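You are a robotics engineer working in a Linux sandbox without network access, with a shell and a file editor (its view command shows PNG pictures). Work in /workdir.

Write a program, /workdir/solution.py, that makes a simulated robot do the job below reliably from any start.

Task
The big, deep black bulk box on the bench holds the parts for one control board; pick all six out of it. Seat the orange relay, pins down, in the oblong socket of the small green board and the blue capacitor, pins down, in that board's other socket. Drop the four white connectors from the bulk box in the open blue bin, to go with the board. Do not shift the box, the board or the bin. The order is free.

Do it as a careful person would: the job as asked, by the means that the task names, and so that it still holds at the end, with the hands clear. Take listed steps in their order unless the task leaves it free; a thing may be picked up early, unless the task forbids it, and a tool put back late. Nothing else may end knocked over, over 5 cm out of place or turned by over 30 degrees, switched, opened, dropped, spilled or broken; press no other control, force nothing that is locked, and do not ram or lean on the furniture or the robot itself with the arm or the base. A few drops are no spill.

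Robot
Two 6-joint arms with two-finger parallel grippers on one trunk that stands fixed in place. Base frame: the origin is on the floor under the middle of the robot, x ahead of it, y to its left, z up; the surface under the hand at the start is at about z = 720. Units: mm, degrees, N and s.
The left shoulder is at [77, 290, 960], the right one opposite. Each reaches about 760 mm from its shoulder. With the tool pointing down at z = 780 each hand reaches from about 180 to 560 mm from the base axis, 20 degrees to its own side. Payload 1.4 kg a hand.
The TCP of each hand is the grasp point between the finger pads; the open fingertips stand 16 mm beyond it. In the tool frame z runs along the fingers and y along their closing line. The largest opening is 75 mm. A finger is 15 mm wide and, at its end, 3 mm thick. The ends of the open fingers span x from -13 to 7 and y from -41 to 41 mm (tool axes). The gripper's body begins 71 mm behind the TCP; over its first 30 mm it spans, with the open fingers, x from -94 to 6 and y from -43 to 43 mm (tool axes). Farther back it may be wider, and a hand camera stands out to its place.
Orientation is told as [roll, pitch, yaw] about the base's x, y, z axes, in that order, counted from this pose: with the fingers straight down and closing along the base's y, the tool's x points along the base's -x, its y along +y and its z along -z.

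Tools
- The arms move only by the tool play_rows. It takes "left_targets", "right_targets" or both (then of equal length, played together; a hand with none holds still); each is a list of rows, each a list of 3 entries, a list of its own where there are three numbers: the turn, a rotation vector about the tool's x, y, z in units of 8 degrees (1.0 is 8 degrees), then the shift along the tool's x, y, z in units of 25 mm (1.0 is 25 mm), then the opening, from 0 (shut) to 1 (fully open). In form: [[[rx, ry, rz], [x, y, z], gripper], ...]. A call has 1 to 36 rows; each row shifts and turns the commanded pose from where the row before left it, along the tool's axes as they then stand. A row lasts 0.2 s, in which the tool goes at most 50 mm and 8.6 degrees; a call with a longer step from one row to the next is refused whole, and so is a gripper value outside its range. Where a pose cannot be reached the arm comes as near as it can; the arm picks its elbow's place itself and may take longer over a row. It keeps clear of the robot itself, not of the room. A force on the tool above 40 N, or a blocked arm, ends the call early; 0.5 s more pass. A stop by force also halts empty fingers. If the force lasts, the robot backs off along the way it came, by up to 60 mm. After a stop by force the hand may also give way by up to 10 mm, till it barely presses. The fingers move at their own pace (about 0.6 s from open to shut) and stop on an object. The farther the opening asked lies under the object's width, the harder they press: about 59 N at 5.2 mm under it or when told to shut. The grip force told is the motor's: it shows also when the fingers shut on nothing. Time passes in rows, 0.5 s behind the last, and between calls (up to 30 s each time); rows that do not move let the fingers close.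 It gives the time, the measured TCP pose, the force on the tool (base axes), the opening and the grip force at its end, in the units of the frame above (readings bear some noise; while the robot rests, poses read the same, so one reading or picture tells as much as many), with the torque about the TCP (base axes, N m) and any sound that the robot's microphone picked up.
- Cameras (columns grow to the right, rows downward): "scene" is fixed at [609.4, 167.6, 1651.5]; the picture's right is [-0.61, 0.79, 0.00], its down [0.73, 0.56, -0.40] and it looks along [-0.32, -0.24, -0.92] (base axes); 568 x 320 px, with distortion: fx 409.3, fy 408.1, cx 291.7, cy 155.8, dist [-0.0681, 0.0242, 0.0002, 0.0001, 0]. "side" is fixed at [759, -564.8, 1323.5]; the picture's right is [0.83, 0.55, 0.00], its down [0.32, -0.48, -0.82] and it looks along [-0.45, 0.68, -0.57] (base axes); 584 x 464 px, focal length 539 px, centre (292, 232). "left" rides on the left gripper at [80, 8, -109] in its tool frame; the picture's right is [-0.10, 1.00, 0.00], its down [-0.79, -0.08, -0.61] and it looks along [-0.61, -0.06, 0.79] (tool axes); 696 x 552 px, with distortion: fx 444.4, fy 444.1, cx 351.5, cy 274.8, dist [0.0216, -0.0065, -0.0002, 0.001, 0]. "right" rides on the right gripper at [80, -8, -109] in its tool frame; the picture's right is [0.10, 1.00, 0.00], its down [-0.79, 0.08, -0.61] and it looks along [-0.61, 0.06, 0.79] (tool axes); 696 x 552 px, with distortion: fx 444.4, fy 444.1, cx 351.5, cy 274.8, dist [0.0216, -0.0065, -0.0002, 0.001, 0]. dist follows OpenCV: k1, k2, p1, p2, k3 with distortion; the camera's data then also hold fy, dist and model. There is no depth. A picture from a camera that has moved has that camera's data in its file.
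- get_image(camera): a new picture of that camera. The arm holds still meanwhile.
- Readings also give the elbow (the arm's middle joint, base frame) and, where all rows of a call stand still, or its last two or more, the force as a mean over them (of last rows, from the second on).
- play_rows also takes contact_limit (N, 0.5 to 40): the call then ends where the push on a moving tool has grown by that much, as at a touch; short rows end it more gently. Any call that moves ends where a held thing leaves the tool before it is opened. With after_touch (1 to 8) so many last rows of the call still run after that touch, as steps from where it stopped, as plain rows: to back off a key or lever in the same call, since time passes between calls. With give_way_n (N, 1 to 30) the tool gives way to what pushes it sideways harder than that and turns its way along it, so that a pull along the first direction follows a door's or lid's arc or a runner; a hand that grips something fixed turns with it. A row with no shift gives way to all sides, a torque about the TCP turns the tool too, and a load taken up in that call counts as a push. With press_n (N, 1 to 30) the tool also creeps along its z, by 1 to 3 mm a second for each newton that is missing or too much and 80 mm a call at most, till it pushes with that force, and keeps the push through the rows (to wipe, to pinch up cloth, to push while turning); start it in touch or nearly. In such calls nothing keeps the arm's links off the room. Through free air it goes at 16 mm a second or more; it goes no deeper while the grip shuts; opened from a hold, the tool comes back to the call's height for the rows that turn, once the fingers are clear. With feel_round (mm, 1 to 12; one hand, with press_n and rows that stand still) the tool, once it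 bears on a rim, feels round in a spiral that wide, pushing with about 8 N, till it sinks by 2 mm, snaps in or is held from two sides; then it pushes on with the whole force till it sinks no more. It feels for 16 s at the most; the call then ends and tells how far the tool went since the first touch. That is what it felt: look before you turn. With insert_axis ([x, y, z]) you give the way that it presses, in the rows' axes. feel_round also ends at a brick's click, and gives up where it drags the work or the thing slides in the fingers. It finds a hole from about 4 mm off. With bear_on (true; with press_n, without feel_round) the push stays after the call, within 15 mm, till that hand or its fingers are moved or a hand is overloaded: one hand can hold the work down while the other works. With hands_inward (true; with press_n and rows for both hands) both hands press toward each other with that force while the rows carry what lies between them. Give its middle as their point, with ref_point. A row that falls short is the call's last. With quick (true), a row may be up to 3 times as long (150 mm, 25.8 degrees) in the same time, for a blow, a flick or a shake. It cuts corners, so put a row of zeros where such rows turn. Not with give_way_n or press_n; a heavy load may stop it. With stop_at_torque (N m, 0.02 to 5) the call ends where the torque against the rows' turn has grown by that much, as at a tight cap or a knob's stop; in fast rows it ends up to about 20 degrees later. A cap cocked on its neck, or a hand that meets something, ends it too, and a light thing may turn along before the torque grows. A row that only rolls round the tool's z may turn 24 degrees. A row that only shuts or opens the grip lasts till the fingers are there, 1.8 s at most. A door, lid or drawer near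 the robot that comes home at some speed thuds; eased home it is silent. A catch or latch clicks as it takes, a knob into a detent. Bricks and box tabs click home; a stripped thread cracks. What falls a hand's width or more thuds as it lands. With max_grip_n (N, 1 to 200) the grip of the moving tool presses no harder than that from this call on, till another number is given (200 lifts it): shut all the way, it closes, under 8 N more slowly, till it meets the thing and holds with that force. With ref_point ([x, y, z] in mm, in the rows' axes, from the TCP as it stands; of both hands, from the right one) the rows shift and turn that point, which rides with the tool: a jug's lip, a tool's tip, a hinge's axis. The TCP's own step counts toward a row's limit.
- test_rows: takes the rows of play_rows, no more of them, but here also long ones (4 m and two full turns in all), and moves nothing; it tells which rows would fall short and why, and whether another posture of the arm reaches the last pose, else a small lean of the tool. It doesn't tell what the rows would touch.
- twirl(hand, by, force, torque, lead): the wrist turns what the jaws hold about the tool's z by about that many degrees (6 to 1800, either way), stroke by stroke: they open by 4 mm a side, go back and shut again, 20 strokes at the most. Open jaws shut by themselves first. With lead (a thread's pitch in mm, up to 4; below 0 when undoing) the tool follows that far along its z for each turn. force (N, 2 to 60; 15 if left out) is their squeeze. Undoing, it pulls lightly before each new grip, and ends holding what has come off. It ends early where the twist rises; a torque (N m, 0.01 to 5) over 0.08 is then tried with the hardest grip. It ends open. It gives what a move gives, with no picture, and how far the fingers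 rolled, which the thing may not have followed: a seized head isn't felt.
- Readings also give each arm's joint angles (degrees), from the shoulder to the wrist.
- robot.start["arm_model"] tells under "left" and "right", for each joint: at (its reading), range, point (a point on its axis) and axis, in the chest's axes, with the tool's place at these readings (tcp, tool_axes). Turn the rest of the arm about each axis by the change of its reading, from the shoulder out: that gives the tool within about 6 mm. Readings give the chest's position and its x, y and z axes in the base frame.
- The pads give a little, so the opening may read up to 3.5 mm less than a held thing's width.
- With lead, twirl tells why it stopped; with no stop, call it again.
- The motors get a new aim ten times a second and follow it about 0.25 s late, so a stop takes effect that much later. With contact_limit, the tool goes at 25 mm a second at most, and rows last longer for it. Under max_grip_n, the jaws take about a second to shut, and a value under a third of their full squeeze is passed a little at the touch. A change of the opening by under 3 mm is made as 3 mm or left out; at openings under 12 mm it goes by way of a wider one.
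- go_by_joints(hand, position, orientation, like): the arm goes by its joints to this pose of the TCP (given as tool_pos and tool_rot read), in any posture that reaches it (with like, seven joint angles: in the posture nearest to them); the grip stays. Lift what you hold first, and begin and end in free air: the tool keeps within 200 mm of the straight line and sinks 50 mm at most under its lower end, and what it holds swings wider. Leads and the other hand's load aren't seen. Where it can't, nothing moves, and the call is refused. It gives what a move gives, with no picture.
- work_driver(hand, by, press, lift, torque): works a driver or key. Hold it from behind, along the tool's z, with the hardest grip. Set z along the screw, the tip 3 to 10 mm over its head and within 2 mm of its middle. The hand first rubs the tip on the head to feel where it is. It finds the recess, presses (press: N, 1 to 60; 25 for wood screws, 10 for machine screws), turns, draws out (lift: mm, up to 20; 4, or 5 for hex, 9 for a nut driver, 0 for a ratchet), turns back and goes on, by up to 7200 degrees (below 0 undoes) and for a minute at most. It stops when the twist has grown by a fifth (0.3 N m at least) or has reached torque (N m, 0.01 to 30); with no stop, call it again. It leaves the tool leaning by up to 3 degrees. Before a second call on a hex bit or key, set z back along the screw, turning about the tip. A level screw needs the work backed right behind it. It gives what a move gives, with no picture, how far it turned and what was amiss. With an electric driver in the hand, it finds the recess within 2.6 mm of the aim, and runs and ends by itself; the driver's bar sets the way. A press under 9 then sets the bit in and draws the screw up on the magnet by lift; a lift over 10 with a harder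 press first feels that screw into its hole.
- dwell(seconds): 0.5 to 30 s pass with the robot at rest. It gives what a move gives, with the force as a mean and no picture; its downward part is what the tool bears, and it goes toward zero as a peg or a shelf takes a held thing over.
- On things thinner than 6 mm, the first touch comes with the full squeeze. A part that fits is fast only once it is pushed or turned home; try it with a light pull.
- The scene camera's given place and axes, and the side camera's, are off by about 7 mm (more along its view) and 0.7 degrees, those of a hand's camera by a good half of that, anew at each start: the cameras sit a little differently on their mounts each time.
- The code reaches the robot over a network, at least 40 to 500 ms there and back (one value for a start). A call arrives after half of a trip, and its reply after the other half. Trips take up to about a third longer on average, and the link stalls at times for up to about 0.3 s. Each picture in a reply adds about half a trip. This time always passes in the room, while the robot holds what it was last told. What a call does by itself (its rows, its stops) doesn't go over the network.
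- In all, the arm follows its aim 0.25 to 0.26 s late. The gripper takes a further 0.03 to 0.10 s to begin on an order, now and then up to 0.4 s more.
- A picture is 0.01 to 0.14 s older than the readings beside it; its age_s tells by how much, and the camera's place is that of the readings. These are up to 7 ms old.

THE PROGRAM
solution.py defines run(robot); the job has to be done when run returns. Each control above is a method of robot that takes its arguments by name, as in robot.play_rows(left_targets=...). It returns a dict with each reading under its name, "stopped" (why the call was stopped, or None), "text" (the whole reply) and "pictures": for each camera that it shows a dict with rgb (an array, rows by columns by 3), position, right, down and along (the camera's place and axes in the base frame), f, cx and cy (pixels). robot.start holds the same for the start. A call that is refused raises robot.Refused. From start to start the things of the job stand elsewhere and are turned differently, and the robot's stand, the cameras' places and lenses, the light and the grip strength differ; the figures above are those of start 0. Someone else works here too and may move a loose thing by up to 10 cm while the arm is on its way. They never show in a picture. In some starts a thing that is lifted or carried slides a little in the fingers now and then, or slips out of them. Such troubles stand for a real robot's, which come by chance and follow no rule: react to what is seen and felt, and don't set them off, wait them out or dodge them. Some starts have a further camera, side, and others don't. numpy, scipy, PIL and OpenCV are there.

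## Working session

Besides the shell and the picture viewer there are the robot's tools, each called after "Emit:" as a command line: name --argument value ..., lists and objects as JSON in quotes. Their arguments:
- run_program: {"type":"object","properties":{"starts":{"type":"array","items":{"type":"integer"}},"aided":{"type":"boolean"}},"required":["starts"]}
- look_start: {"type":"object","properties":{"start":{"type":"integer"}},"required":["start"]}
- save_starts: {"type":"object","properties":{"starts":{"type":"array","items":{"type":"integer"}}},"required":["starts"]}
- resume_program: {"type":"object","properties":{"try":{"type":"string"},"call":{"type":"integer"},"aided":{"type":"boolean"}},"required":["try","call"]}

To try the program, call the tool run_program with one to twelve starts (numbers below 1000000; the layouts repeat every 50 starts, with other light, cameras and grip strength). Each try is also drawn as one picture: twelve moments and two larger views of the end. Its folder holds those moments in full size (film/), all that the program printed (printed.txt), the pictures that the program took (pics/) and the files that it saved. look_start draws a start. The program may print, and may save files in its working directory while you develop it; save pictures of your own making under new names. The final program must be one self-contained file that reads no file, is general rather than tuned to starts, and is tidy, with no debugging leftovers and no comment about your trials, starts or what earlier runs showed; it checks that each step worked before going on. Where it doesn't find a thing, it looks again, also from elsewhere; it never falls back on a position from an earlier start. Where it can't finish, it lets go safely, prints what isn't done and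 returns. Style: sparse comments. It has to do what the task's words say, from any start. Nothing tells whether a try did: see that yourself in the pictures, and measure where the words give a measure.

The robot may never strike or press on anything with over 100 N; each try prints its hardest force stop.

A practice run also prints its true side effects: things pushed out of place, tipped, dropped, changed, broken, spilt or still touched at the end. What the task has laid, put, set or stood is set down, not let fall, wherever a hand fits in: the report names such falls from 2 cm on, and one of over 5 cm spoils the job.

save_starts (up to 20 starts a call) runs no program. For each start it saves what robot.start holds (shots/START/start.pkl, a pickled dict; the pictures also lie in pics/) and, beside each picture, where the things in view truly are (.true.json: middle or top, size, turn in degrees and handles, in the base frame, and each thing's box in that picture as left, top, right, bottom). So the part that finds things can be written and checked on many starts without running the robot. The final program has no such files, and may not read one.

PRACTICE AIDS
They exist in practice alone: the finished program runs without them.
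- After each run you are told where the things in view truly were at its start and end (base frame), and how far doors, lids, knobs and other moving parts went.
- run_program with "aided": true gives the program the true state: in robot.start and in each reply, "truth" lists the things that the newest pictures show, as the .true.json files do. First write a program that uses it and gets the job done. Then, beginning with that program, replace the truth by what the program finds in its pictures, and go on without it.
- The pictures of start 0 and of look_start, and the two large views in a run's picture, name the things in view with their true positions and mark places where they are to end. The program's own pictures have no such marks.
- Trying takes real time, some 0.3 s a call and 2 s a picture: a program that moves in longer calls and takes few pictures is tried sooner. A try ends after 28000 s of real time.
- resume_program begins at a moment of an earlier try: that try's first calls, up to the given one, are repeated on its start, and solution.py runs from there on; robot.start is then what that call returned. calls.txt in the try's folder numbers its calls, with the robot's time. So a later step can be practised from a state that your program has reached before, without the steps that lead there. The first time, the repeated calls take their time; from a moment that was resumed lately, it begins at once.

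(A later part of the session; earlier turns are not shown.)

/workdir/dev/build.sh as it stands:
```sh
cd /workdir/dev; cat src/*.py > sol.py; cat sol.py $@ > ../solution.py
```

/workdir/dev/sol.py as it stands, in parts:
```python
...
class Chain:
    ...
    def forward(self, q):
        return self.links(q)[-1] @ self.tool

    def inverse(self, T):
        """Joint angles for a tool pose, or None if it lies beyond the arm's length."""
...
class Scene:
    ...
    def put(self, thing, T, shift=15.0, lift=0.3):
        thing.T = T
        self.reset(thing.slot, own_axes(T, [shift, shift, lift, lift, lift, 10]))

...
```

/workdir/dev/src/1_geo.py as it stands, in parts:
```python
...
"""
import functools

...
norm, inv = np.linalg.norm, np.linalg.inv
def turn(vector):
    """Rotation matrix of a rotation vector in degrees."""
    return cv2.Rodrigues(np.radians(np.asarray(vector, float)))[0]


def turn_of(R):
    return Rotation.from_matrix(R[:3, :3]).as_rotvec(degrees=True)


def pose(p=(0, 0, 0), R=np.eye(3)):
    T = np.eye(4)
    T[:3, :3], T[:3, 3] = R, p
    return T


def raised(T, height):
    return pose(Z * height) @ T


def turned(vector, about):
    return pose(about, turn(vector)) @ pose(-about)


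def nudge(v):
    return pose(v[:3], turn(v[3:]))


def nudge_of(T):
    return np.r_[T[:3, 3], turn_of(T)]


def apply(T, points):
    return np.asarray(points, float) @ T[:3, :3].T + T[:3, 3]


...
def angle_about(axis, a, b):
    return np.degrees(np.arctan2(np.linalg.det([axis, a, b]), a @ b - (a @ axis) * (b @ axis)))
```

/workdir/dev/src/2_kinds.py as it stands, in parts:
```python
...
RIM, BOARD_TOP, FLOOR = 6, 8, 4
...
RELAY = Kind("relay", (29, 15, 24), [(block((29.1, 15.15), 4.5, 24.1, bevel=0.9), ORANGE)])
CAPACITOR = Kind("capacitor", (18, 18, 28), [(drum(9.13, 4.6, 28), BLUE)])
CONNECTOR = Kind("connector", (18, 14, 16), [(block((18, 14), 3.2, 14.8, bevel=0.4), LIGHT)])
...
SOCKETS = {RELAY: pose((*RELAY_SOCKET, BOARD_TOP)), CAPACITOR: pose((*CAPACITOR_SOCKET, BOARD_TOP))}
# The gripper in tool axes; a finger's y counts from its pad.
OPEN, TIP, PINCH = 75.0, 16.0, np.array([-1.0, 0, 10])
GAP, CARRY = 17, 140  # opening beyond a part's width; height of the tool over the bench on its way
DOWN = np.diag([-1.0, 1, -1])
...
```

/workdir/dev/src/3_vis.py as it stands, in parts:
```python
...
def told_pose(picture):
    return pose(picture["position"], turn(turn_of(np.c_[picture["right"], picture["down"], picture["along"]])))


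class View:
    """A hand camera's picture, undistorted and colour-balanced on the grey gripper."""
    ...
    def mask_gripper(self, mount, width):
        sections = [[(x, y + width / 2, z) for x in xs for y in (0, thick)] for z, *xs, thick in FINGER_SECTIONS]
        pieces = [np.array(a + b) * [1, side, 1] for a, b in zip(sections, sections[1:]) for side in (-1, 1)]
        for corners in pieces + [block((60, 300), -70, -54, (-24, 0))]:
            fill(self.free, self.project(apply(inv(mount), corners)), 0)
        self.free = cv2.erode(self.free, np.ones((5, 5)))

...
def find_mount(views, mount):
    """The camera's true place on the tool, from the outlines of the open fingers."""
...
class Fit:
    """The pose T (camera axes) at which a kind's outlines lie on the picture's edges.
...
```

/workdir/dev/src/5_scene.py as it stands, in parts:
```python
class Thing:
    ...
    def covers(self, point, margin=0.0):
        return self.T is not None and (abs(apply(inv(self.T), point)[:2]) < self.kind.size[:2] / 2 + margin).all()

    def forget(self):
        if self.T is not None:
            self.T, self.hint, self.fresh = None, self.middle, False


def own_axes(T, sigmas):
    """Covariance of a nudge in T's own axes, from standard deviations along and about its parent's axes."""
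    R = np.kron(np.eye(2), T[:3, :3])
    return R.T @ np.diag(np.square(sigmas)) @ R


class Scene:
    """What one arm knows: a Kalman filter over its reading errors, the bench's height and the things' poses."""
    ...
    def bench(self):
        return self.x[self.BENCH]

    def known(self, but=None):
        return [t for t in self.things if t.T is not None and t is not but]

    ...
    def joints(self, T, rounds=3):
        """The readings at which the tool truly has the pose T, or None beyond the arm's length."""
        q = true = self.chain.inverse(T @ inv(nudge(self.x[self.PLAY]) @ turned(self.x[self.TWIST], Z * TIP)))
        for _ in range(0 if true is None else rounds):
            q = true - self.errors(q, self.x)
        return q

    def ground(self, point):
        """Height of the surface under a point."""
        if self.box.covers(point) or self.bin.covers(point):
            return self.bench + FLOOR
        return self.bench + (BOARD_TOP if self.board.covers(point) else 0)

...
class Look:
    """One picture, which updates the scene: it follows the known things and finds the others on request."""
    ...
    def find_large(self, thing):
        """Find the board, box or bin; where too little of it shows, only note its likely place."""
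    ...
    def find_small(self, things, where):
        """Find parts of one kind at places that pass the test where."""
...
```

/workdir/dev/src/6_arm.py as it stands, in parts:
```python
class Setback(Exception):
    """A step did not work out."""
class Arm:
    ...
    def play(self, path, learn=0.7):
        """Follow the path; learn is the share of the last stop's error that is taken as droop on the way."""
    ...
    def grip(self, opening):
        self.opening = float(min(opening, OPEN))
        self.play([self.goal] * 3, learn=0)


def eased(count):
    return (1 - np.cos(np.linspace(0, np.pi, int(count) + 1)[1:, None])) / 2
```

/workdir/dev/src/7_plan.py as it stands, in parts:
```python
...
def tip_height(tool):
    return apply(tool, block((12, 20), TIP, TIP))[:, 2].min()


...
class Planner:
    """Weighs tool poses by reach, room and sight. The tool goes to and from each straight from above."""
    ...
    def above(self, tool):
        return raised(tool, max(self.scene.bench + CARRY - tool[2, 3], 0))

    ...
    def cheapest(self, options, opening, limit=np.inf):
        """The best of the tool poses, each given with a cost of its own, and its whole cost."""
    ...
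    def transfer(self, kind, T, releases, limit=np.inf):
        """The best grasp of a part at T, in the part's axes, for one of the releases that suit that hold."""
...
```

```bash
cd /workdir/dev; cat > src/8_hand.py <<'E'
class Hand(Arm):
    """An arm with its camera: finds, picks and places parts. hold is the held part's pose in tool axes."""

    def __init__(self, robot, side):
        super().__init__(robot, side)
        self.held, self.hold, self.looked_from = None, None, self.q
        first = robot.start["pictures"][side]
        self.told_mount = inv(self.chain.tool) @ told_pose(first)
        self.play(self.q + eased(10) * (self.rest - self.q))
        self.scene = Scene(self.chain, find_mount([View(first), View(self.picture())], self.told_mount))
        look = self.look(first)
        for thing in (self.scene.board, self.scene.box, self.scene.bin):
            look.find_large(thing)

    @property
    def tool(self):
        return self.scene.tool(self.q)

    def picture(self):
        return self.robot.get_image(camera=self.side)["pictures"][self.side]

    def look(self, picture=None):
        picture = picture or self.picture()
        view, q = View(picture), self.chain.inverse(told_pose(picture) @ inv(self.told_mount))
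        view.mask_gripper(self.scene.mount, self.width)
        travel, self.looked_from, shields = norm(q - self.looked_from), q, []
        if self.held:
            self.check_hold(view)
            shields = [(inv(self.hold @ pose(self.held.kind.middle)) @ self.scene.mount, self.held.kind.size / 2 + 0.7)]
        return Look(self.scene, view, q, travel, shields)

    def check_hold(self, view):
        """Notice a part that has left the fingers, and follow one that has slid in them."""
        kind, mount = self.held.kind, self.scene.mount
        if self.width < EMPTY:
            raise Setback(f"the {kind.name} slipped out")
        kept, slid = (Fit(view, kind, inv(mount) @ self.hold, own_axes(self.hold, sigmas), reaches) for sigmas, reaches in (
            ((0.1, 0.1, 0.1, 0.1, 0.2, 0.1), (3, 2, 2)), ((4, 0.5, 3, 1, 8, 1), (24, 12, 6, 4, 3, 2, 2))))
        self.hold = mount @ (slid if slid.quality > kept.quality + 0.08 else kept).T

    def solve(self, tool):
        q = self.scene.joints(tool)
        if q is None:
            raise Setback("a pose is out of reach")
        return q

    def line(self, tool, pace=15):
        start = self.scene.tool(self.goal)
        step = nudge_of(inv(start) @ tool)
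        self.play([self.solve(start @ nudge(s)) for s in step * eased(4 + max(norm(step[:3]) / pace, norm(step[3:]) / 3))])

    def rise(self):
        tool = self.scene.tool(self.goal)
        if tool[2, 3] < self.scene.bench + CARRY - 8:
            self.line(Planner(self.scene).above(tool))

    def travel(self, q):
        """Go to these joint angles by a way that stays over all things."""
        self.rise()
        planner = Planner(self.scene)
        path = self.goal + eased(4 + (abs(q - self.goal) / (4, 4, 5, 6, 6, 7)).max()) * (q - self.goal)
        lifted = [self.scene.joints(planner.above(self.scene.tool(p))) for p in path]
        self.play([p if high is None else high for p, high in zip(path, lifted)])

    def run_up(self, tool):
        """Come to a pose with each joint's friction taken up the way that it turns in a descent."""
        q, high = self.solve(tool), self.solve(raised(tool, 8))
        back = high - 2.5 * self.FRICTION * np.sign(q - high + 0.1)
        self.play([*(self.goal + eased(2) * (back - self.goal)), back, *np.linspace(back, q, 7)[1:]])

    def survey(self, point, swing=0):
        """Look at a point from high up, turned by swing about the upright through it."""
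        planner, sight = Planner(self.scene), self.scene.mount[:3, 3] + 360 * turn(-20 * Y) @ Z
        heading = turn(Z * (angle_about(Z, X, point - self.chain.point[0]) + swing))
        tools = [pose(point, heading @ turn(-Y * lean) @ DOWN) @ pose(-sight) for lean in range(-20, 50, 5)]
        tool = planner.cheapest([(0, planner.above(T)) for T in tools], OPEN)[0]
        if tool is not None:
            self.travel(self.solve(tool))
        return self.look()

    def viewpoints(self, thing):
        """Where to look for a thing: at any hint of it, into the box, and all over the bench."""
        scene, base = self.scene, np.append(self.chain.point[0, :2], self.scene.bench)
        places = [(scene.box.T[:3, 3], swing) for swing in (0, 60, -60) if thing.kind.small and scene.box.T is not None]
        places += [(base + turn(-Z * np.sign(base[1]) * angle) @ X * reach, 0) for reach in (330, 560) for angle in (45, 10)]
        for place in places:
            for swing in (0, 40, -40):
                hint, thing.hint = thing.hint, None
                if hint is not None:
                    yield hint, swing
            yield place

    def find(self, *things):
        """Make sure that the board, the box or the bin is known."""
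        for thing in things:
            viewpoints = self.viewpoints(thing)
            while thing.T is None:
                viewpoint = next(viewpoints, None)
                if viewpoint is None:
                    raise Setback(f"the {thing.kind.name} is not to be found")
                self.survey(*viewpoint).find_large(thing)

    def spot_parts(self, look):
        scene = self.scene
        for kind in (RELAY, CAPACITOR, CONNECTOR):
            missing = [t for t in scene.parts if t.kind is kind and t.T is None and t is not self.held]
            if missing:
                look.find_small(missing, lambda p: scene.box.covers(p, -8))

    def loose_parts(self, kind):
        """The known parts of a kind outside the bin; looks for them if there are none."""
        parts = [t for t in self.scene.parts if t.kind is kind]
        viewpoints = self.viewpoints(max(parts, key=lambda t: t.hint is not None))
        while True:
            loose = [t for t in parts if t.T is not None and not (kind is CONNECTOR and self.scene.bin.covers(t.middle))]
            if loose:
                return loose
            viewpoint = next(viewpoints, None)
            if viewpoint is None:
                raise Setback(f"no {kind.name} is to be found")
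            self.spot_parts(self.survey(*viewpoint))

    def pick(self, part, grasp, width):
        planned, sightings = part.T, 0

        def target(height):
            nonlocal sightings
            self.spot_parts(self.look())
            if part.T is None or norm(apply(part.T, part.kind.corners) - apply(planned, part.kind.corners), axis=1).max() > 12:
                raise Setback(f"the {part.kind.name} is not where it was")
            sightings += part.fresh
            return raised(part.T @ grasp, height)

        self.travel(self.solve(Planner(self.scene).above(planned @ grasp)))
        self.line(target(55))
        self.opening = width + GAP
        self.line(target(22))
        for attempt in range(4):
            hover = target(22)
            if attempt or norm((hover - self.tool)[:2, 3]) > 1.5:
                self.run_up(hover)
            if sightings < 2:
                raise Setback(f"the {part.kind.name} is hidden")
            self.line(part.T @ grasp, 6)
            miss = apply(self.tool, PINCH) - apply(target(0), PINCH)
            if norm(miss[:2]) < 3 and abs(miss[2]) < 2.5:
                return self.close_on(part, width)
            self.line(raised(part.T @ grasp, 22))
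        raise Setback(f"the fingers miss the {part.kind.name}")

    def close_on(self, part, width):
        """Shut the fingers, which draw the part to their middle and square to their pads."""
        hold = inv(self.tool) @ part.T
        self.grip(0)
        if not -5 < self.width - width < 2:
            raise Setback(f"the fingers do not hold the {part.kind.name}")
        across = hold[1, :3] * (1, 1, 0) if part.kind is CAPACITOR else hold[1, :3].round()
        hold = turned(np.degrees(np.cross(hold[:3, :3] @ across, Y)), PINCH) @ hold
        self.held, self.hold = part, pose(-Y * apply(hold, part.kind.middle)) @ hold
        part.forget()
        self.line(raised(self.scene.tool(self.goal), 15), 6)
        self.look()

    def let_go(self):
        part, self.held = self.held, None
        T = self.tool @ self.hold
        self.scene.put(part, raised(T, self.scene.ground(T[:3, 3]) - apply(T, part.kind.corners)[:, 2].min()), 2, 1)
        self.grip(self.width + GAP + 2)
        self.line(raised(self.scene.tool(self.goal), 30), 8)
        self.look()

    def seats(self, kind, hold):
        socket = self.scene.board.T @ SOCKETS[kind]
        return [(0, socket @ pose(R=turn(Z * yaw)) @ inv(hold)) for yaw in range(0, 360, 180 if kind is RELAY else 20)]

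    def carry_over(self, thing, releases):
        """Bring the held part over its best release at a thing; gives its pose there in the thing's axes."""
        for _ in range(4):
            self.find(thing)
            planner, planned = Planner(self.scene), thing.T
            tool = planner.cheapest(releases(self.hold), round(self.width) + GAP)[0]
            if tool is None:
                break
            self.travel(self.solve(planner.above(tool)))
            self.look()
            if thing.T is not None and norm(nudge_of(inv(planned) @ thing.T)) < 10:
                return inv(planned) @ tool @ self.hold
        raise Setback(f"there is no way to the {thing.kind.name}")

    def insert(self):
        part, board = self.held, self.scene.board
        seat = self.carry_over(board, functools.partial(self.seats, part.kind))

        def target(height):
            return raised(board.T @ seat @ inv(self.hold), height)

        def misfit():
            self.look()
            if not board.fresh:
                raise Setback("the board is not where it was")
            error = nudge_of(inv(board.T @ seat) @ self.tool @ self.hold)
            print('   misfit', error)
            return error

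        self.line(target(45))
        misfit()
        self.line(target(RIM + 12))
        misfit()
        for _ in range(5):
            for attempt in range(8):
                self.run_up(target(RIM + 2.5))
                error = misfit()
                if norm(error[:2]) < 0.5 + 0.05 * attempt and error[2] > RIM + 0.5:
                    break
            self.line(target(-2), 3)
            error = misfit()
            if error[2] < 2:
                return self.let_go()
            self.line(target(RIM + 10), 6)
        raise Setback(f"the {part.kind.name} does not enter its socket")

    def drops(self, hold):
        """Tool poses that hold a connector just over the bin's floor, away from those that lie there."""
        scene, base = self.scene, self.chain.point[0]
        spots = apply(scene.bin.T, [(x, y, FLOOR) for x in range(-70, 71, 28) for y in (-40, -13, 13, 40)])
        spots = [p for p in spots if all(norm((t.middle - p)[:2]) > 24 for t in scene.known() if t.kind.small)]
        for spot in sorted(spots, key=lambda p: norm(p - base))[:10]:
            heading = turn(Z * angle_about(Z, X, spot - base))
            for lean, spin in itertools.product((0, 12, 24, 36, 48), (0, -45, 45, -90, 90)):
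                tool = pose(spot, heading @ turn(-Y * lean) @ turn(Z * spin) @ DOWN) @ pose(-apply(hold, CONNECTOR.middle))
                lowest = min(tip_height(tool), apply(tool @ hold, CONNECTOR.corners)[:, 2].min())
                for fall in (4, 14, 30):
                    yield fall / 6, raised(tool, spot[2] + fall - lowest)

    def drop(self):
        place = self.carry_over(self.scene.bin, self.drops)
        self.line(self.scene.bin.T @ place @ inv(self.hold))
        self.look()
        self.let_go()


def run(robot):
    right, left = hands = [Hand(robot, side) for side in ("right", "left")]
    for kind in (RELAY, CAPACITOR, CONNECTOR, CONNECTOR, CONNECTOR, CONNECTOR):
      hand = left if kind is CONNECTOR else right
      for other in hands:
        if other is not hand and norm(other.goal - other.rest) > 1:
            other.travel(other.rest)
      for attempt in range(2):
        try:
            scene = hand.scene
            hand.opening = OPEN
            hand.find(scene.box, scene.bin if kind is CONNECTOR else scene.board)
            releases = (lambda hold: [(0, scene.tool(hand.rest))]) if kind is CONNECTOR else functools.partial(hand.seats, kind)
            (plan, cost), part = min(((Planner(scene, p).transfer(kind, p.T, releases), p) for p in hand.loose_parts(kind)), key=lambda a: a[0][1])
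            print(kind.name, 'cost', cost)
            if plan is None:
                break
            hand.pick(part, *plan)
            hand.drop() if kind is CONNECTOR else hand.insert()
            hand.rise()
            break
        except Setback as e:
            print('SETBACK', e)
            hand.held = None
            hand.grip(35)
            hand.rise()
    left.travel(left.rest)
E
cat > dbg.py <<'E'


# ---- development logging ----
import pickle as _pk, time as _tm, builtins as _b
np.set_printoptions(precision=1, suppress=True, sign=' ', floatmode='fixed', linewidth=220)
_LOG = open('log.txt', 'w'); _PICS = []; _D = []; _N = [0, 0.0]
def print(*a):
    _b.print(f'[{_N[0]} {_N[1]:.0f}s]', *a, file=_LOG, flush=True)
    if not str(a[0]).startswith(' '): _b.print(f'[{_N[0]}]', *a)
def _wrap(cls, name):
    def deco(f):
        old = getattr(cls, name); setattr(cls, name, lambda self, *a, **k: f(old, self, *a, **k))
    return deco
@_wrap(Look, 'fit')
def _(old, self, thing, reach=0):
    f = old(self, thing, reach)
    if f.seen > 0.2: _D.append(f"{thing.kind.name[:3]}{'*' if reach else ''}:{f.quality*100:.0f}/{f.seen*100:.0f}/{f.surprise:.0f}")
    return f
_LAST = [None]
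def _flush():
    if _LAST[0]:
        h, lk, pic, w = _LAST[0]; _LAST[0] = None
        items = [(t.kind.name, inv(lk.camera) @ t.T, t.fresh) for t in h.scene.known()]
        if h.held: items.append((h.held.kind.name, inv(h.scene.mount) @ h.hold, True))
        _PICS.append(dict(side=h.side, call=_N[0], pic={**pic, 'rgb': cv2.imencode('.png', np.asarray(pic['rgb']))[1]}, width=w, items=items, camera=lk.camera, mount=h.scene.mount, x=h.scene.x.copy()))
        print(f'   look#{len(_PICS)-1} {h.side[0]}', h.scene.tool(lk.q)[:3, 3], *_D); _D.clear()
@_wrap(Hand, 'look')
def _(old, self, picture=None):
    _flush(); picture = picture or self.picture(); h0 = self.hold
    lk = old(self, picture); _LAST[0] = (self, lk, picture, self.width)
    if self.held:
        f = Fit(lk.view, self.held.kind, inv(self.scene.mount) @ self.hold, np.eye(6) * 1e-6, (2,))
        _D.append(f'hold {f.quality*100:.0f}/{f.seen*100:.0f} w{self.width} {apply(self.hold, self.held.kind.middle)} d{np.r_[(self.hold-h0)[:3,3],turn_of(self.hold@inv(h0))]}')
    return lk
@_wrap(Arm, 'play')
def _(old, self, path, *a, **k):
    _flush(); old(self, path, *a, **k)
    print('      move', self.side[0], len(path), 'err', (self.chain.forward(self.q) - self.chain.forward(self.goal))[:3, 3], 'dq', (self.q - self.goal) * 10, 'droop', self.droop, 'F', _N[2])
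class _R:
    def __init__(s, r): s.r = r; s.start = r.start; s.Refused = r.Refused
    def __getattr__(s, n):
        def f(**k):
            o = getattr(s.r, n)(**k); _N[0] += 1; _N[1] = o.get('time', _N[1])
            if n == 'play_rows':
                _N[2:] = [o[('left' if 'left_targets' in k else 'right') + '_ft_force']]
                extra = {a: b for a, b in o.items() if a not in s.start}
                if o['stopped'] or extra: print('REPLY', o['stopped'], extra)
            return o
        return f
_run = run
def run(robot):
    t = _tm.time()
    try: _run(_R(robot))
    finally:
        _flush(); _pk.dump(_PICS, open('log.pkl', 'wb')); print(f'real {_tm.time()-t:.0f} cpu {_tm.process_time():.0f} sim {_N[1]:.0f} pics {len(_PICS)}')
E
sed -i 's/^import functools$/import functools\nimport itertools/' src/1_geo.py
sed -i 's/^OPEN, TIP, PINCH = 75.0, 16.0,/OPEN, EMPTY, TIP, PINCH = 75.0, 6.0, 16.0,/' src/2_kinds.py
bash build.sh dbg.py; python -c "import sol"
```

```text
(no output)
```

Emit:
run_program --starts '[1]'

```text
start 1: the program ran to its end; ended at 139 s after 81 calls; force stops 0; side effects: none; picture: runs/008_start1/film.png
truly, at the start (base frame, mm): orange relay middle [360.0, 55.0, 736.0], turned -90.0 degrees; green board relay socket top [375.0, -125.0, 728.0], turned -15.0 degrees; blue capacitor middle [420.0, 55.0, 738.0], turned -90.0 degrees; green board capacitor socket top [433.0, -141.0, 728.0], turned -15.0 degrees; white connector middle [420.0, 150.0, 732.0], turned -70.0 degrees; blue parts bin middle [595.0, -40.0, 745.0], turned -90.0 degrees; white connector middle [425.0, 110.0, 732.0], turned -20.0 degrees; white connector middle [365.0, 150.0, 732.0], turned -90.0 degrees; white connector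 middle [360.0, 110.0, 732.0], turned -45.0 degrees; green control board middle [406.0, -146.0, 727.0], turned -15.0 degrees; black bulk box middle [380.0, 110.0, 762.0], turned 0.0 degrees; sponge middle [580.0, -210.0, 736.0]; board brush middle [560.0, 130.0, 736.0], turned 0.0 degrees; parts scale tare button middle [554.0, 235.0, 739.0], slid to -0.0 (shut 0.0, open 2.0); flux remover spray button middle [670.0, 135.0, 862.0], slid to -0.0 (shut 0.0, open 3.0); job card middle [400.0, 450.0, 720.0], turned -90.0 degrees
truly, at the end (base frame, mm): orange relay middle [375.0, -125.0, 740.0], turned 165.0 degrees; green board relay socket top [375.0, -125.0, 728.0], turned -15.0 degrees; blue capacitor middle [433.0, -140.0, 742.0], turned 61.0 degrees; green board capacitor socket top [433.0, -141.0, 728.0], turned -15.0 degrees; white connector middle [420.0, 150.0, 732.0], turned -70.0 degrees; blue parts bin middle [595.0, -40.0, 745.0], turned -90.0 degrees; white connector middle [425.0, 110.0, 732.0], turned -20.0 degrees; white connector middle [365.0, 150.0, 732.0], turned -90.0 degrees; white connector middle [360.0, 110.0, 732.0], turned -45.0 degrees; blue wiping cloth middle [482.0, -592.0, 801.0], its own corners [[359.0, -466.0, 801.0], [355.0, -705.0, 802.0], [596.0, -712.0, 801.0], [601.0, -473.0, 801.0]], 100% lying open; green control board middle [406.0, -146.0, 727.0], turned -15.0 degrees; sponge middle [580.0, -210.0, 736.0]; job card middle [400.0, 450.0, 720.0], turned -90.0 degrees; black bulk box middle [380.0, 110.0, 762.0], turned 0.0 degrees; top cabinet drawer middle [474.0, -590.0, 670.0], slid to 0.0 (shut 0.0, open 420.0); red bottle cap middle [770.0, -420.0, 943.0], turned -90.0 degrees
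truly, parts that move: parts scale tare button slides from 0 (shut) to 2 (open) mm: -0 at the start, -0 to -0 on the way, -0 at the end; flux remover spray button slides from 0 (shut) to 3 (open) mm: -0 at the start, -0 to -0 on the way, -0 at the end; top cabinet drawer slides from 0 (shut) to 420 (open) mm: 0 at the start, 0 to 0 on the way, 0 at the end
 {"right joints allow a turn about the tool's z of": [70.0, -170.0]}
[40] REPLY None {"right joints allow a turn about the tool's z of": [70.0, -170.0]}
[40] capacitor cost 0.694616194862814
[41] REPLY None {"right joints allow a turn about the tool's z of": [30.0, -10.0]}
[43] REPLY None {"right joints allow a turn about the tool's z of": [50.0, -10.0]}
[45] REPLY None {"right joints allow a turn about the tool's z of": [50.0, -20.0]}
[47] REPLY None {"right joints allow a turn about the tool's z of": [50.0, -20.0]}
[49] REPLY None {'left_mean force': [-0.77, -0.43, -0.16], 'right_mean force': [-0.96, -0.48, 1.66], "right joints allow a turn about the tool's z of": [50.0, -20.0]}
[50] REPLY None {"right joints allow a turn about the tool's z of": [50.0, -20.0]}
[52] REPLY None {"right joints allow a turn about the tool's z of": [30.0, -20.0]}
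[53] REPLY None {"right joints allow a turn about the tool's z of": [60.0, -180.0]}
[54] REPLY None {"right joints allow a turn about the tool's z of": [40.0, -200.0]}
[56] REPLY None {"right joints allow a turn about the tool's z of": [40.0, -200.0]}
[58] REPLY None {"right joints allow a turn about the tool's z of": [40.0, -200.0]}
[60] REPLY None {"right joints allow a turn about the tool's z of": [40.0, -200.0]}
[62] REPLY None {"right joints allow a turn about the tool's z of": [40.0, -200.0]}
[64] REPLY None {"right joints allow a turn about the tool's z of": [40.0, -200.0]}
[66] REPLY None {"right joints allow a turn about the tool's z of": [40.0, -200.0]}
[68] REPLY None {"right joints allow a turn about the tool's z of": [40.0, -200.0]}
[70] REPLY None {"right joints allow a turn about the tool's z of": [40.0, -200.0]}
[72] REPLY None {'left_mean force': [-0.19, -0.23, -0.23], 'right_mean force': [0.45, 0.22, 1.58], "right joints allow a turn about the tool's z of": [40.0, -200.0]}
[73] REPLY None {"right joints allow a turn about the tool's z of": [40.0, -200.0]}
[75] REPLY None {"right joints allow a turn about the tool's z of": [40.0, -200.0]}
[76] REPLY None {"right joints allow a turn about the tool's z of": [120.0, -120.0]}
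[77] REPLY None {"left joints allow a turn about the tool's z of": [120.0, -120.0]}
[79] REPLY None {"left joints allow a turn about the tool's z of": [120.0, -120.0]}
[80] connector cost inf
[80] connector cost inf
[80] connector cost inf
[80] connector cost inf
[81] REPLY None {"left joints allow a turn about the tool's z of": [120.0, -120.0]}
[81] real 207 cpu 10 sim 139 pics 35
```

```bash
cd /workdir/dev; sed -i "/extra = {a: b/d; s/if o\['stopped'\] or extra: print('REPLY', o\['stopped'\], extra)/snd = [l for l in o['text'].splitlines() if 'sound' in l or 'thud' in l]\n                if o['stopped'] or snd: print('REPLY', o['stopped'], snd)/" dbg.py; grep -v REPLY ../runs/008_start1/log.txt | tr -s ' ' | cut -c1-210
```

```text
[1 3s] move r 10 err [-1.6 -1.3 -2.6] dq [-0.3 -1.9 8.9 -5.7 4.6 -1.2] droop [ 0.0 0.0 0.0 0.0 0.0 0.0] F [-1.0, 0.1, -1.1]
[2 3s] look#0 r [327.7 -76.0 965.9] boa*:98/90/2 box*:71/31/0 bin*:41/56/1
[3 8s] move l 10 err [-1.6 0.6 -0.1] dq [-0.6 -2.8 3.5 -0.1 1.6 -1.5] droop [ 0.0 0.0 0.0 0.0 0.0 0.0] F [-1.7, -1.7, -0.3]
[4 8s] look#1 l [ 289.6 163.9 1030.5] boa*:95/100/4 box*:68/83/1 bin*:71/42/19
[5 15s] move r 19 err [-0.0 2.8 4.3] dq [ 0.1 2.1 -13.5 7.2 -4.9 2.4] droop [ 0.0 0.1 -0.6 0.4 -0.3 0.1] F [-0.6, -2.9, -1.1]
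[6 15s] look#2 r [ 318.8 52.8 943.3] box*:95/60/1
[7 17s] move r 4 err [-0.7 -1.1 -3.6] dq [-1.1 5.5 -0.7 3.1 -1.8 2.0] droop [ 0.0 -0.0 0.3 -0.1 0.0 -0.1] F [1.7, 4.2, 0.2]
[8 17s] relay cost 0.47476120854076037
[8 17s] look#3 r [ 320.6 44.3 936.2] box:94/65/1 rel*:100/100/0 cap*:100/100/0 con*:99/100/0 con*:100/100/0 con*:99/100/0 con*:97/100/0
[9 20s] move r 9 err [ 1.9 0.5 2.3] dq [-0.8 -2.3 -1.3 -1.3 1.7 -0.8] droop [ 0.1 -0.4 0.4 -0.3 0.1 -0.2] F [-4.2, -4.9, 0.4]
[10 20s] look#4 r [ 369.6 50.1 863.4] rel:100/100/0 cap:99/100/2 con:100/75/2 con:100/100/0 con:84/100/0 con:97/100/0
[11 23s] move r 7 err [-1.5 -2.6 -0.2] dq [-0.2 -8.2 15.8 -8.1 0.8 -1.5] droop [ 0.1 -0.2 0.5 -0.2 0.0 -0.2] F [0.5, -0.9, 2.1]
[12 23s] look#5 r [ 365.7 45.7 804.9] rel:99/100/2 cap:99/100/3 con:99/35/1 con:98/29/1 con:80/100/1 con:89/100/0
[13 25s] move r 6 err [-1.3 0.2 -0.5] dq [ 1.9 1.2 -1.0 2.1 1.3 -0.5] droop [ 0.2 0.3 -0.6 0.3 -0.0 -0.1] F [-5.7, -6.7, 1.9]
[14 25s] look#6 r [ 365.4 49.2 771.7] rel:98/100/6 cap:99/100/2 con:98/100/2 con:76/100/1 con:84/100/0
[15 28s] move r 7 err [-0.5 0.8 1.9] dq [ 1.5 -0.7 -3.1 4.5 1.0 -0.5] droop [ 0.0 0.3 -0.6 0.2 -0.1 -0.0] F [-1.3, -0.1, 1.3]
[16 28s] look#7 r [ 364.8 51.0 751.1] rel:84/100/9 cap:98/100/3 con:86/79/0 con:74/68/0 con:78/100/0
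[17 29s] move r 3 err [-0.9 0.7 1.4] dq [ 2.1 -1.6 0.0 1.7 1.8 -0.9] droop [ 0.0 0.3 -0.6 0.2 -0.1 -0.0] F [0.8, -0.3, 1.2]
[18 31s] move r 6 err [ 0.8 1.3 -2.4] dq [ 0.5 8.9 -11.3 5.2 0.1 -1.7] droop [-0.1 0.4 -0.6 0.1 -0.2 0.0] F [1.2, 1.2, -3.2]
[19 31s] look#8 r [ 365.5 51.9 761.4] cap:99/100/5 con:100/61/1 con:96/100/1 con:36/35/2 con:77/43/0 hold 100/44 w13.9 [-1.0 0.0 16.2] d[-1.4 0.2 -1.1 -0.6 -1.9 0.1]
[20 34s] move r 10 err [-0.1 -0.2 -1.5] dq [-0.4 2.9 -1.7 1.4 -1.4 -2.6] droop [-0.1 -0.3 0.2 -0.3 -0.3 0.2] F [0.2, -0.1, -2.5]
[21 40s] move r 15 err [-1.0 -1.3 0.3] dq [-0.8 -5.2 7.0 -3.3 2.0 5.6] droop [-0.1 -0.5 0.3 -0.4 -0.2 0.3] F [1.6, 2.5, -1.2]
[22 40s] look#9 r [ 375.4 -126.6 857.2] boa:96/75/2 hold 99/44 w13.9 [-1.0 0.0 16.2] d[ 0.0 0.0 0.0 -0.0 -0.0 -0.0]
[23 42s] move r 7 err [ 0.2 -0.6 1.5] dq [-1.4 -3.2 1.4 0.5 -0.3 1.9] droop [-0.1 -0.1 -0.2 -0.2 -0.3 -0.0] F [0.0, -0.3, 1.6]
[24 42s] misfit [ 0.8 -1.4 46.5 0.2 -0.2 -0.5]
[24 42s] look#10 r [ 377.1 -126.8 799.9] boa:93/63/3 hold 100/44 w13.9 [-1.0 0.0 16.2] d[-0.0 -0.0 0.0 -0.0 0.0 -0.0]
[25 44s] move r 5 err [-0.2 0.1 -0.4] dq [ 0.0 -1.0 2.7 -3.2 -0.1 1.7] droop [ 0.0 0.1 -0.2 -0.2 -0.3 -0.2] F [0.0, -0.9, 1.4]
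[26 44s] misfit [ 0.8 -1.0 17.4 0.2 -0.2 -0.4]
[26 44s] look#11 r [ 377.6 -125.1 771.2] boa:87/58/13 hold 100/44 w13.9 [-1.0 0.0 16.2] d[-0.0 0.0 -0.0 -0.0 0.0 -0.0]
[27 47s] move r 9 err [-0.9 0.7 -0.1] dq [ 1.3 0.3 -0.0 0.7 -1.0 -1.9] droop [ 0.0 0.2 -0.4 0.0 -0.3 -0.3] F [0.0, -0.6, 1.5]
[28 47s] misfit [-1.3 0.5 8.1 0.0 0.2 0.3]
[28 47s] look#12 r [ 376.3 -122.8 762.0] boa:85/55/2 hold 100/44 w13.9 [-1.0 0.0 16.2] d[-0.0 -0.0 -0.0 -0.0 -0.0 -0.0]
[29 50s] move r 9 err [ 1.6 0.0 0.1] dq [-2.4 1.7 -3.3 0.4 -3.6 -3.7] droop [-0.1 0.2 -0.4 -0.0 -0.2 -0.2] F [-0.1, -1.0, 1.8]
[30 50s] misfit [ 1.5 0.4 8.6 0.3 0.1 0.1]
[30 50s] look#13 r [ 379.2 -123.6 762.4] boa:86/55/1 hold 100/44 w13.9 [-1.0 0.0 16.2] d[ 0.0 -0.0 -0.0 -0.0 -0.0 -0.0]
[31 52s] move r 9 err [-1.5 -0.3 0.1] dq [ 1.4 -2.1 3.6 -1.0 1.7 -0.5] droop [ 0.1 0.1 -0.2 -0.0 0.1 0.1] F [0.0, -0.8, 2.3]
[32 52s] misfit [-1.1 -0.7 8.7 -0.1 -0.1 0.2]
[32 52s] look#14 r [ 376.2 -123.5 762.3] boa:86/53/1 hold 100/44 w13.9 [-1.0 0.0 16.2] d[ 0.0 -0.0 -0.0 -0.0 -0.0 -0.0]
[33 55s] move r 9 err [-0.2 -0.1 0.4] dq [-0.3 -0.1 -0.7 2.0 -0.4 1.6] droop [ 0.0 0.2 -0.5 0.0 -0.1 0.1] F [0.6, -0.2, 1.1]
[34 55s] misfit [-0.4 0.1 8.8 0.0 0.1 -0.2]
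[34 55s] look#15 r [ 377.2 -123.4 762.5] boa:86/54/1 hold 100/44 w13.9 [-1.0 0.0 16.2] d[-0.0 0.0 0.0 -0.0 -0.0 -0.0]
[35 58s] move r 7 err [ 0.0 0.4 1.9] dq [-0.2 -2.1 -1.6 4.1 -1.5 1.4] droop [ 0.0 0.2 -0.4 -0.1 -0.0 0.0] F [-0.1, -0.7, 3.7]
[36 58s] misfit [ 0.0 0.3 -0.0 0.1 0.3 -0.2]
[36 58s] look#16 r [ 377.8 -123.0 753.6] boa:84/52/1 hold 97/44 w13.9 [-1.2 0.0 16.1] d[-0.2 0.0 -0.0 0.0 0.2 -0.0]
[37 60s] move r 3 err [-0.2 0.6 1.5] dq [ 0.9 -1.7 -1.1 3.2 -0.1 1.6] droop [ 0.0 0.2 -0.4 -0.1 -0.0 0.0] F [0.1, -0.6, 2.2]
[38 62s] move r 7 err [ 3.1 0.6 -0.8] dq [-1.3 3.5 -4.4 -2.6 0.4 1.2] droop [-0.0 0.3 -0.3 -0.3 -0.0 -0.1] F [1.1, 0.4, -2.3]
[39 62s] look#17 r [ 380.0 -122.2 780.6] boa:91/77/5 rel:100/80/1
[40 65s] move r 9 err [ 0.8 0.0 -0.9] dq [-0.0 0.5 1.1 -3.4 1.2 0.6] droop [ 0.1 0.1 -0.0 -0.2 -0.0 -0.2] F [-0.3, -1.2, -1.8]
[40 65s] capacitor cost 0.694616194862814
[41 72s] move r 23 err [-0.5 -0.2 1.9] dq [ 0.2 -3.2 1.6 1.7 -0.4 -3.5] droop [ 0.1 0.1 -0.1 0.1 -0.1 -0.2] F [-0.8, -2.2, 0.2]
[42 72s] look#18 r [ 427.1 53.8 860.9] cap:86/100/2 con:98/49/1 con:92/100/2 con:76/78/0 con:89/100/2 box:97/28/0
[43 75s] move r 7 err [-0.4 -0.6 -0.2] dq [-0.5 -1.4 2.7 -0.2 -1.5 -3.4] droop [ 0.0 0.3 -0.2 -0.0 -0.1 0.0] F [-0.9, -1.0, 1.2]
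[44 75s] look#19 r [ 426.9 54.5 809.2] cap:94/100/1 con:100/42/2 con:93/52/1 con:68/50/1 con:88/100/0
[45 77s] move r 6 err [ 0.1 0.8 0.3] dq [-0.3 -0.0 -1.5 0.2 -2.4 -0.4] droop [ 0.1 0.4 -0.4 -0.0 0.0 0.3] F [-0.1, -0.1, 1.5]
[46 77s] look#20 r [ 427.6 55.4 776.5] cap:98/100/4 con:84/100/4 con:88/93/1 con:62/44/0
[47 80s] move r 7 err [-1.2 -0.5 -1.4] dq [ 0.1 -0.7 4.3 -3.5 -2.1 4.8] droop [ 0.1 0.4 -0.3 -0.0 0.2 0.3] F [0.0, 0.1, 3.0]
[48 80s] look#21 r [ 427.3 53.7 752.9] cap:86/100/2 con:78/100/3 con:84/77/1
[49 82s] move r 3 err [-1.2 -0.6 -1.5] dq [ 0.0 -0.4 3.9 -3.2 -2.1 5.7] droop [ 0.1 0.4 -0.3 -0.0 0.2 0.3] F [-0.4, 0.1, 2.2]
[50 84s] move r 6 err [-0.4 0.4 -2.9] dq [ -0.1 9.8 -13.5 8.7 -2.5 4.5] droop [ 0.1 0.4 -0.6 0.2 0.3 -0.1] F [0.7, 0.2, -2.1]
[51 84s] look#22 r [ 428.1 54.2 765.9] con:81/100/4 con:89/100/0 hold 98/45 w16.5 [-2.3 0.1 16.4] d[-1.4 0.0 -0.7 0.2 -1.5 0.2]
[52 86s] move r 9 err [ 0.6 -0.2 -1.8] dq [-1.0 -1.3 6.3 -7.0 -1.2 0.4] droop [ 0.1 -0.3 0.4 -0.4 0.5 -0.4] F [0.5, 1.2, -2.0]
[54 96s] move r 28 err [-1.1 -1.2 -1.2] dq [ 2.0 1.2 -1.0 2.3 7.9 -5.9] droop [ 0.2 -0.2 -0.1 0.1 0.6 -0.5] F [5.2, 2.4, -0.6]
[55 96s] look#23 r [ 438.3 -142.1 856.5] boa:94/79/4 rel:100/69/3 hold 67/45 w16.5 [-2.2 0.1 16.4] d[-0.0 0.0 0.0 0.0 -0.1 0.0]
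[56 99s] move r 7 err [-0.8 -1.9 0.5] dq [-1.6 -3.0 3.6 -0.9 1.8 -4.6] droop [ 0.0 -0.3 -0.0 -0.1 0.0 -0.0] F [2.8, -0.2, 2.0]
[57 99s] misfit [-0.8 2.3 45.5 -0.1 0.5 0.3]
[57 99s] look#24 r [ 440.4 -143.6 802.2] boa:94/66/4 rel:99/57/1 hold 96/45 w16.5 [-2.2 0.1 16.4] d[-0.0 -0.0 -0.0 -0.0 -0.0 -0.0]
[58 101s] move r 5 err [-0.7 -1.4 0.5] dq [-0.6 -1.0 -0.1 2.8 2.6 -3.9] droop [ 0.2 -0.1 -0.3 -0.0 -0.1 0.3] F [-1.0, 0.0, 1.3]
[59 101s] misfit [-0.8 2.2 18.4 0.1 0.1 0.3]
[59 101s] look#25 r [ 441.1 -143.2 775.3] boa:94/57/4 rel:99/52/1 hold 97/46 w16.5 [-2.3 0.1 16.4] d[-0.0 0.0 -0.0 0.0 0.0 0.0]
[60 104s] move r 9 err [ 0.4 1.2 0.3] dq [ 0.6 -0.9 1.4 -2.2 -2.1 4.6] droop [ 0.2 0.0 -0.3 -0.2 -0.3 0.5] F [-0.5, -0.6, 2.1]
[61 104s] misfit [-0.5 -1.2 8.9 -0.2 -0.2 -0.5]
[61 104s] look#26 r [ 442.7 -140.2 765.7] boa:91/58/7 rel:98/58/1 hold 94/46 w16.5 [-2.3 0.1 16.4] d[ 0.0 0.0 -0.0 0.0 0.1 0.0]
[62 106s] move r 9 err [-1.2 0.6 0.8] dq [ 1.4 -1.6 1.1 2.0 0.7 0.8] droop [ 0.2 0.1 -0.3 -0.1 -0.1 0.2] F [-6.5, -1.7, 2.1]
[63 106s] misfit [ 0.8 0.2 9.6 0.1 -0.0 0.0]
[63 106s] look#27 r [ 440.7 -140.3 766.0] boa:91/56/7 rel:98/58/1 hold 95/46 w16.5 [-2.3 0.1 16.4] d[ 0.0 -0.0 -0.0 0.0 0.0 0.0]
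[64 109s] move r 9 err [ 1.7 0.9 0.6] dq [ 0.2 1.6 -4.6 1.9 -1.2 3.3] droop [ 0.1 0.2 -0.4 -0.2 -0.2 0.2] F [-0.6, -0.3, 0.9]
[65 109s] misfit [-0.5 -1.7 8.8 -0.1 -0.1 -0.3]
[65 109s] look#28 r [ 442.9 -139.7 765.6] boa:92/59/4 rel:98/58/0 hold 94/46 w16.5 [-2.3 0.2 16.4] d[ 0.0 0.0 -0.0 0.0 0.0 0.0]
[66 112s] move r 9 err [-0.4 -0.2 -0.9] dq [-0.2 0.8 1.1 -1.2 -0.0 0.1] droop [ 0.0 0.1 -0.1 -0.3 -0.1 -0.1] F [-0.1, -1.1, 1.3]
[67 112s] misfit [ 0.5 0.5 7.4 0.0 -0.1 -0.0]
[67 112s] look#29 r [ 441.1 -140.9 764.4] boa:92/55/2 rel:99/58/0 hold 96/46 w16.5 [-2.3 0.1 16.4] d[ 0.0 -0.0 -0.0 -0.0 0.0 0.0]
[68 115s] move r 9 err [-0.5 0.3 0.2] dq [ 0.7 -1.7 2.4 -1.4 0.4 1.1] droop [ 0.1 0.0 -0.2 -0.3 -0.1 -0.1] F [0.5, 0.0, 0.9]
[69 115s] misfit [ 0.4 -0.1 9.0 -0.0 0.0 -0.1]
[69 115s] look#30 r [ 441.1 -140.4 765.6] boa:93/56/2 rel:99/57/0 hold 95/46 w16.5 [-2.3 0.1 16.4] d[ 0.0 -0.0 -0.0 -0.0 0.0 0.0]
[70 118s] move r 7 err [ 0.1 -0.1 0.9] dq [-0.2 -1.2 -0.1 1.5 0.1 2.3] droop [ 0.0 0.1 -0.3 -0.2 -0.1 -0.1] F [-1.0, 0.1, 1.4]
[71 118s] misfit [ 0.4 -0.3 -1.2 0.1 -0.1 -0.2]
[71 118s] look#31 r [ 441.4 -140.4 755.6] boa:90/53/5 rel:99/57/1 hold 95/46 w16.5 [-2.3 0.1 16.4] d[-0.0 0.0 -0.0 0.0 0.1 0.0]
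[72 119s] move r 3 err [ 0.2 -0.2 0.5] dq [-0.3 -0.6 -0.4 1.1 0.1 2.1] droop [ 0.0 0.1 -0.3 -0.2 -0.1 -0.1] F [0.6, 0.2, 1.5]
[73 122s] move r 7 err [ 2.2 0.2 -1.3] dq [-0.1 4.6 -5.9 0.3 0.9 1.6] droop [ 0.0 0.2 -0.3 -0.2 -0.1 -0.3] F [0.9, 0.3, -2.1]
[74 122s] look#32 r [ 443.8 -140.2 783.0] boa:94/63/1 rel:100/57/0 cap:98/62/1
[75 124s] move r 8 err [ 1.1 0.5 0.3] dq [ 0.6 1.2 -3.3 1.0 0.9 1.4] droop [ 0.0 -0.1 0.1 -0.3 -0.2 -0.4] F [-0.2, 0.1, -2.1]
[76 128s] move r 14 err [-3.6 -1.2 -1.4] dq [-3.5 1.4 3.0 4.9 -2.3 -6.4] droop [-0.0 -0.2 0.3 -0.3 -0.3 -0.5] F [0.7, -0.2, -1.0]
[77 132s] move l 15 err [ 1.3 -2.8 1.1] dq [ 0.7 2.0 -4.9 -1.8 -1.9 5.0] droop [ 0.0 0.2 -0.2 0.0 -0.1 0.1] F [-0.7, 0.6, 0.1]
[78 132s] look#33 l [ 491.9 6.5 914.2] boa:87/45/7 bin*:74/69/2
[79 135s] move l 10 err [-2.7 -0.3 -1.0] dq [ 1.5 0.0 2.7 2.1 -2.5 2.2] droop [-0.0 0.1 0.1 0.1 0.0 -0.2] F [3.2, -2.7, 1.1]
[80 135s] connector cost inf
[80 135s] connector cost inf
[80 135s] connector cost inf
[80 135s] connector cost inf
[80 135s] look#34 l [ 342.3 128.1 942.0] boa:85/42/6 box:71/62/12 bin:61/30/13 con*:100/100/1 con*:93/100/0 con*:100/100/0 con*:99/100/0
[81 139s] move l 14 err [-0.9 1.9 0.5] dq [-1.1 -2.5 1.3 -0.4 3.6 -6.1] droop [-0.1 0.1 -0.1 -0.0 0.2 -0.4] F [-2.0, -0.6, -3.3]
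[81 139s] real 207 cpu 10 sim 139 pics 35
```

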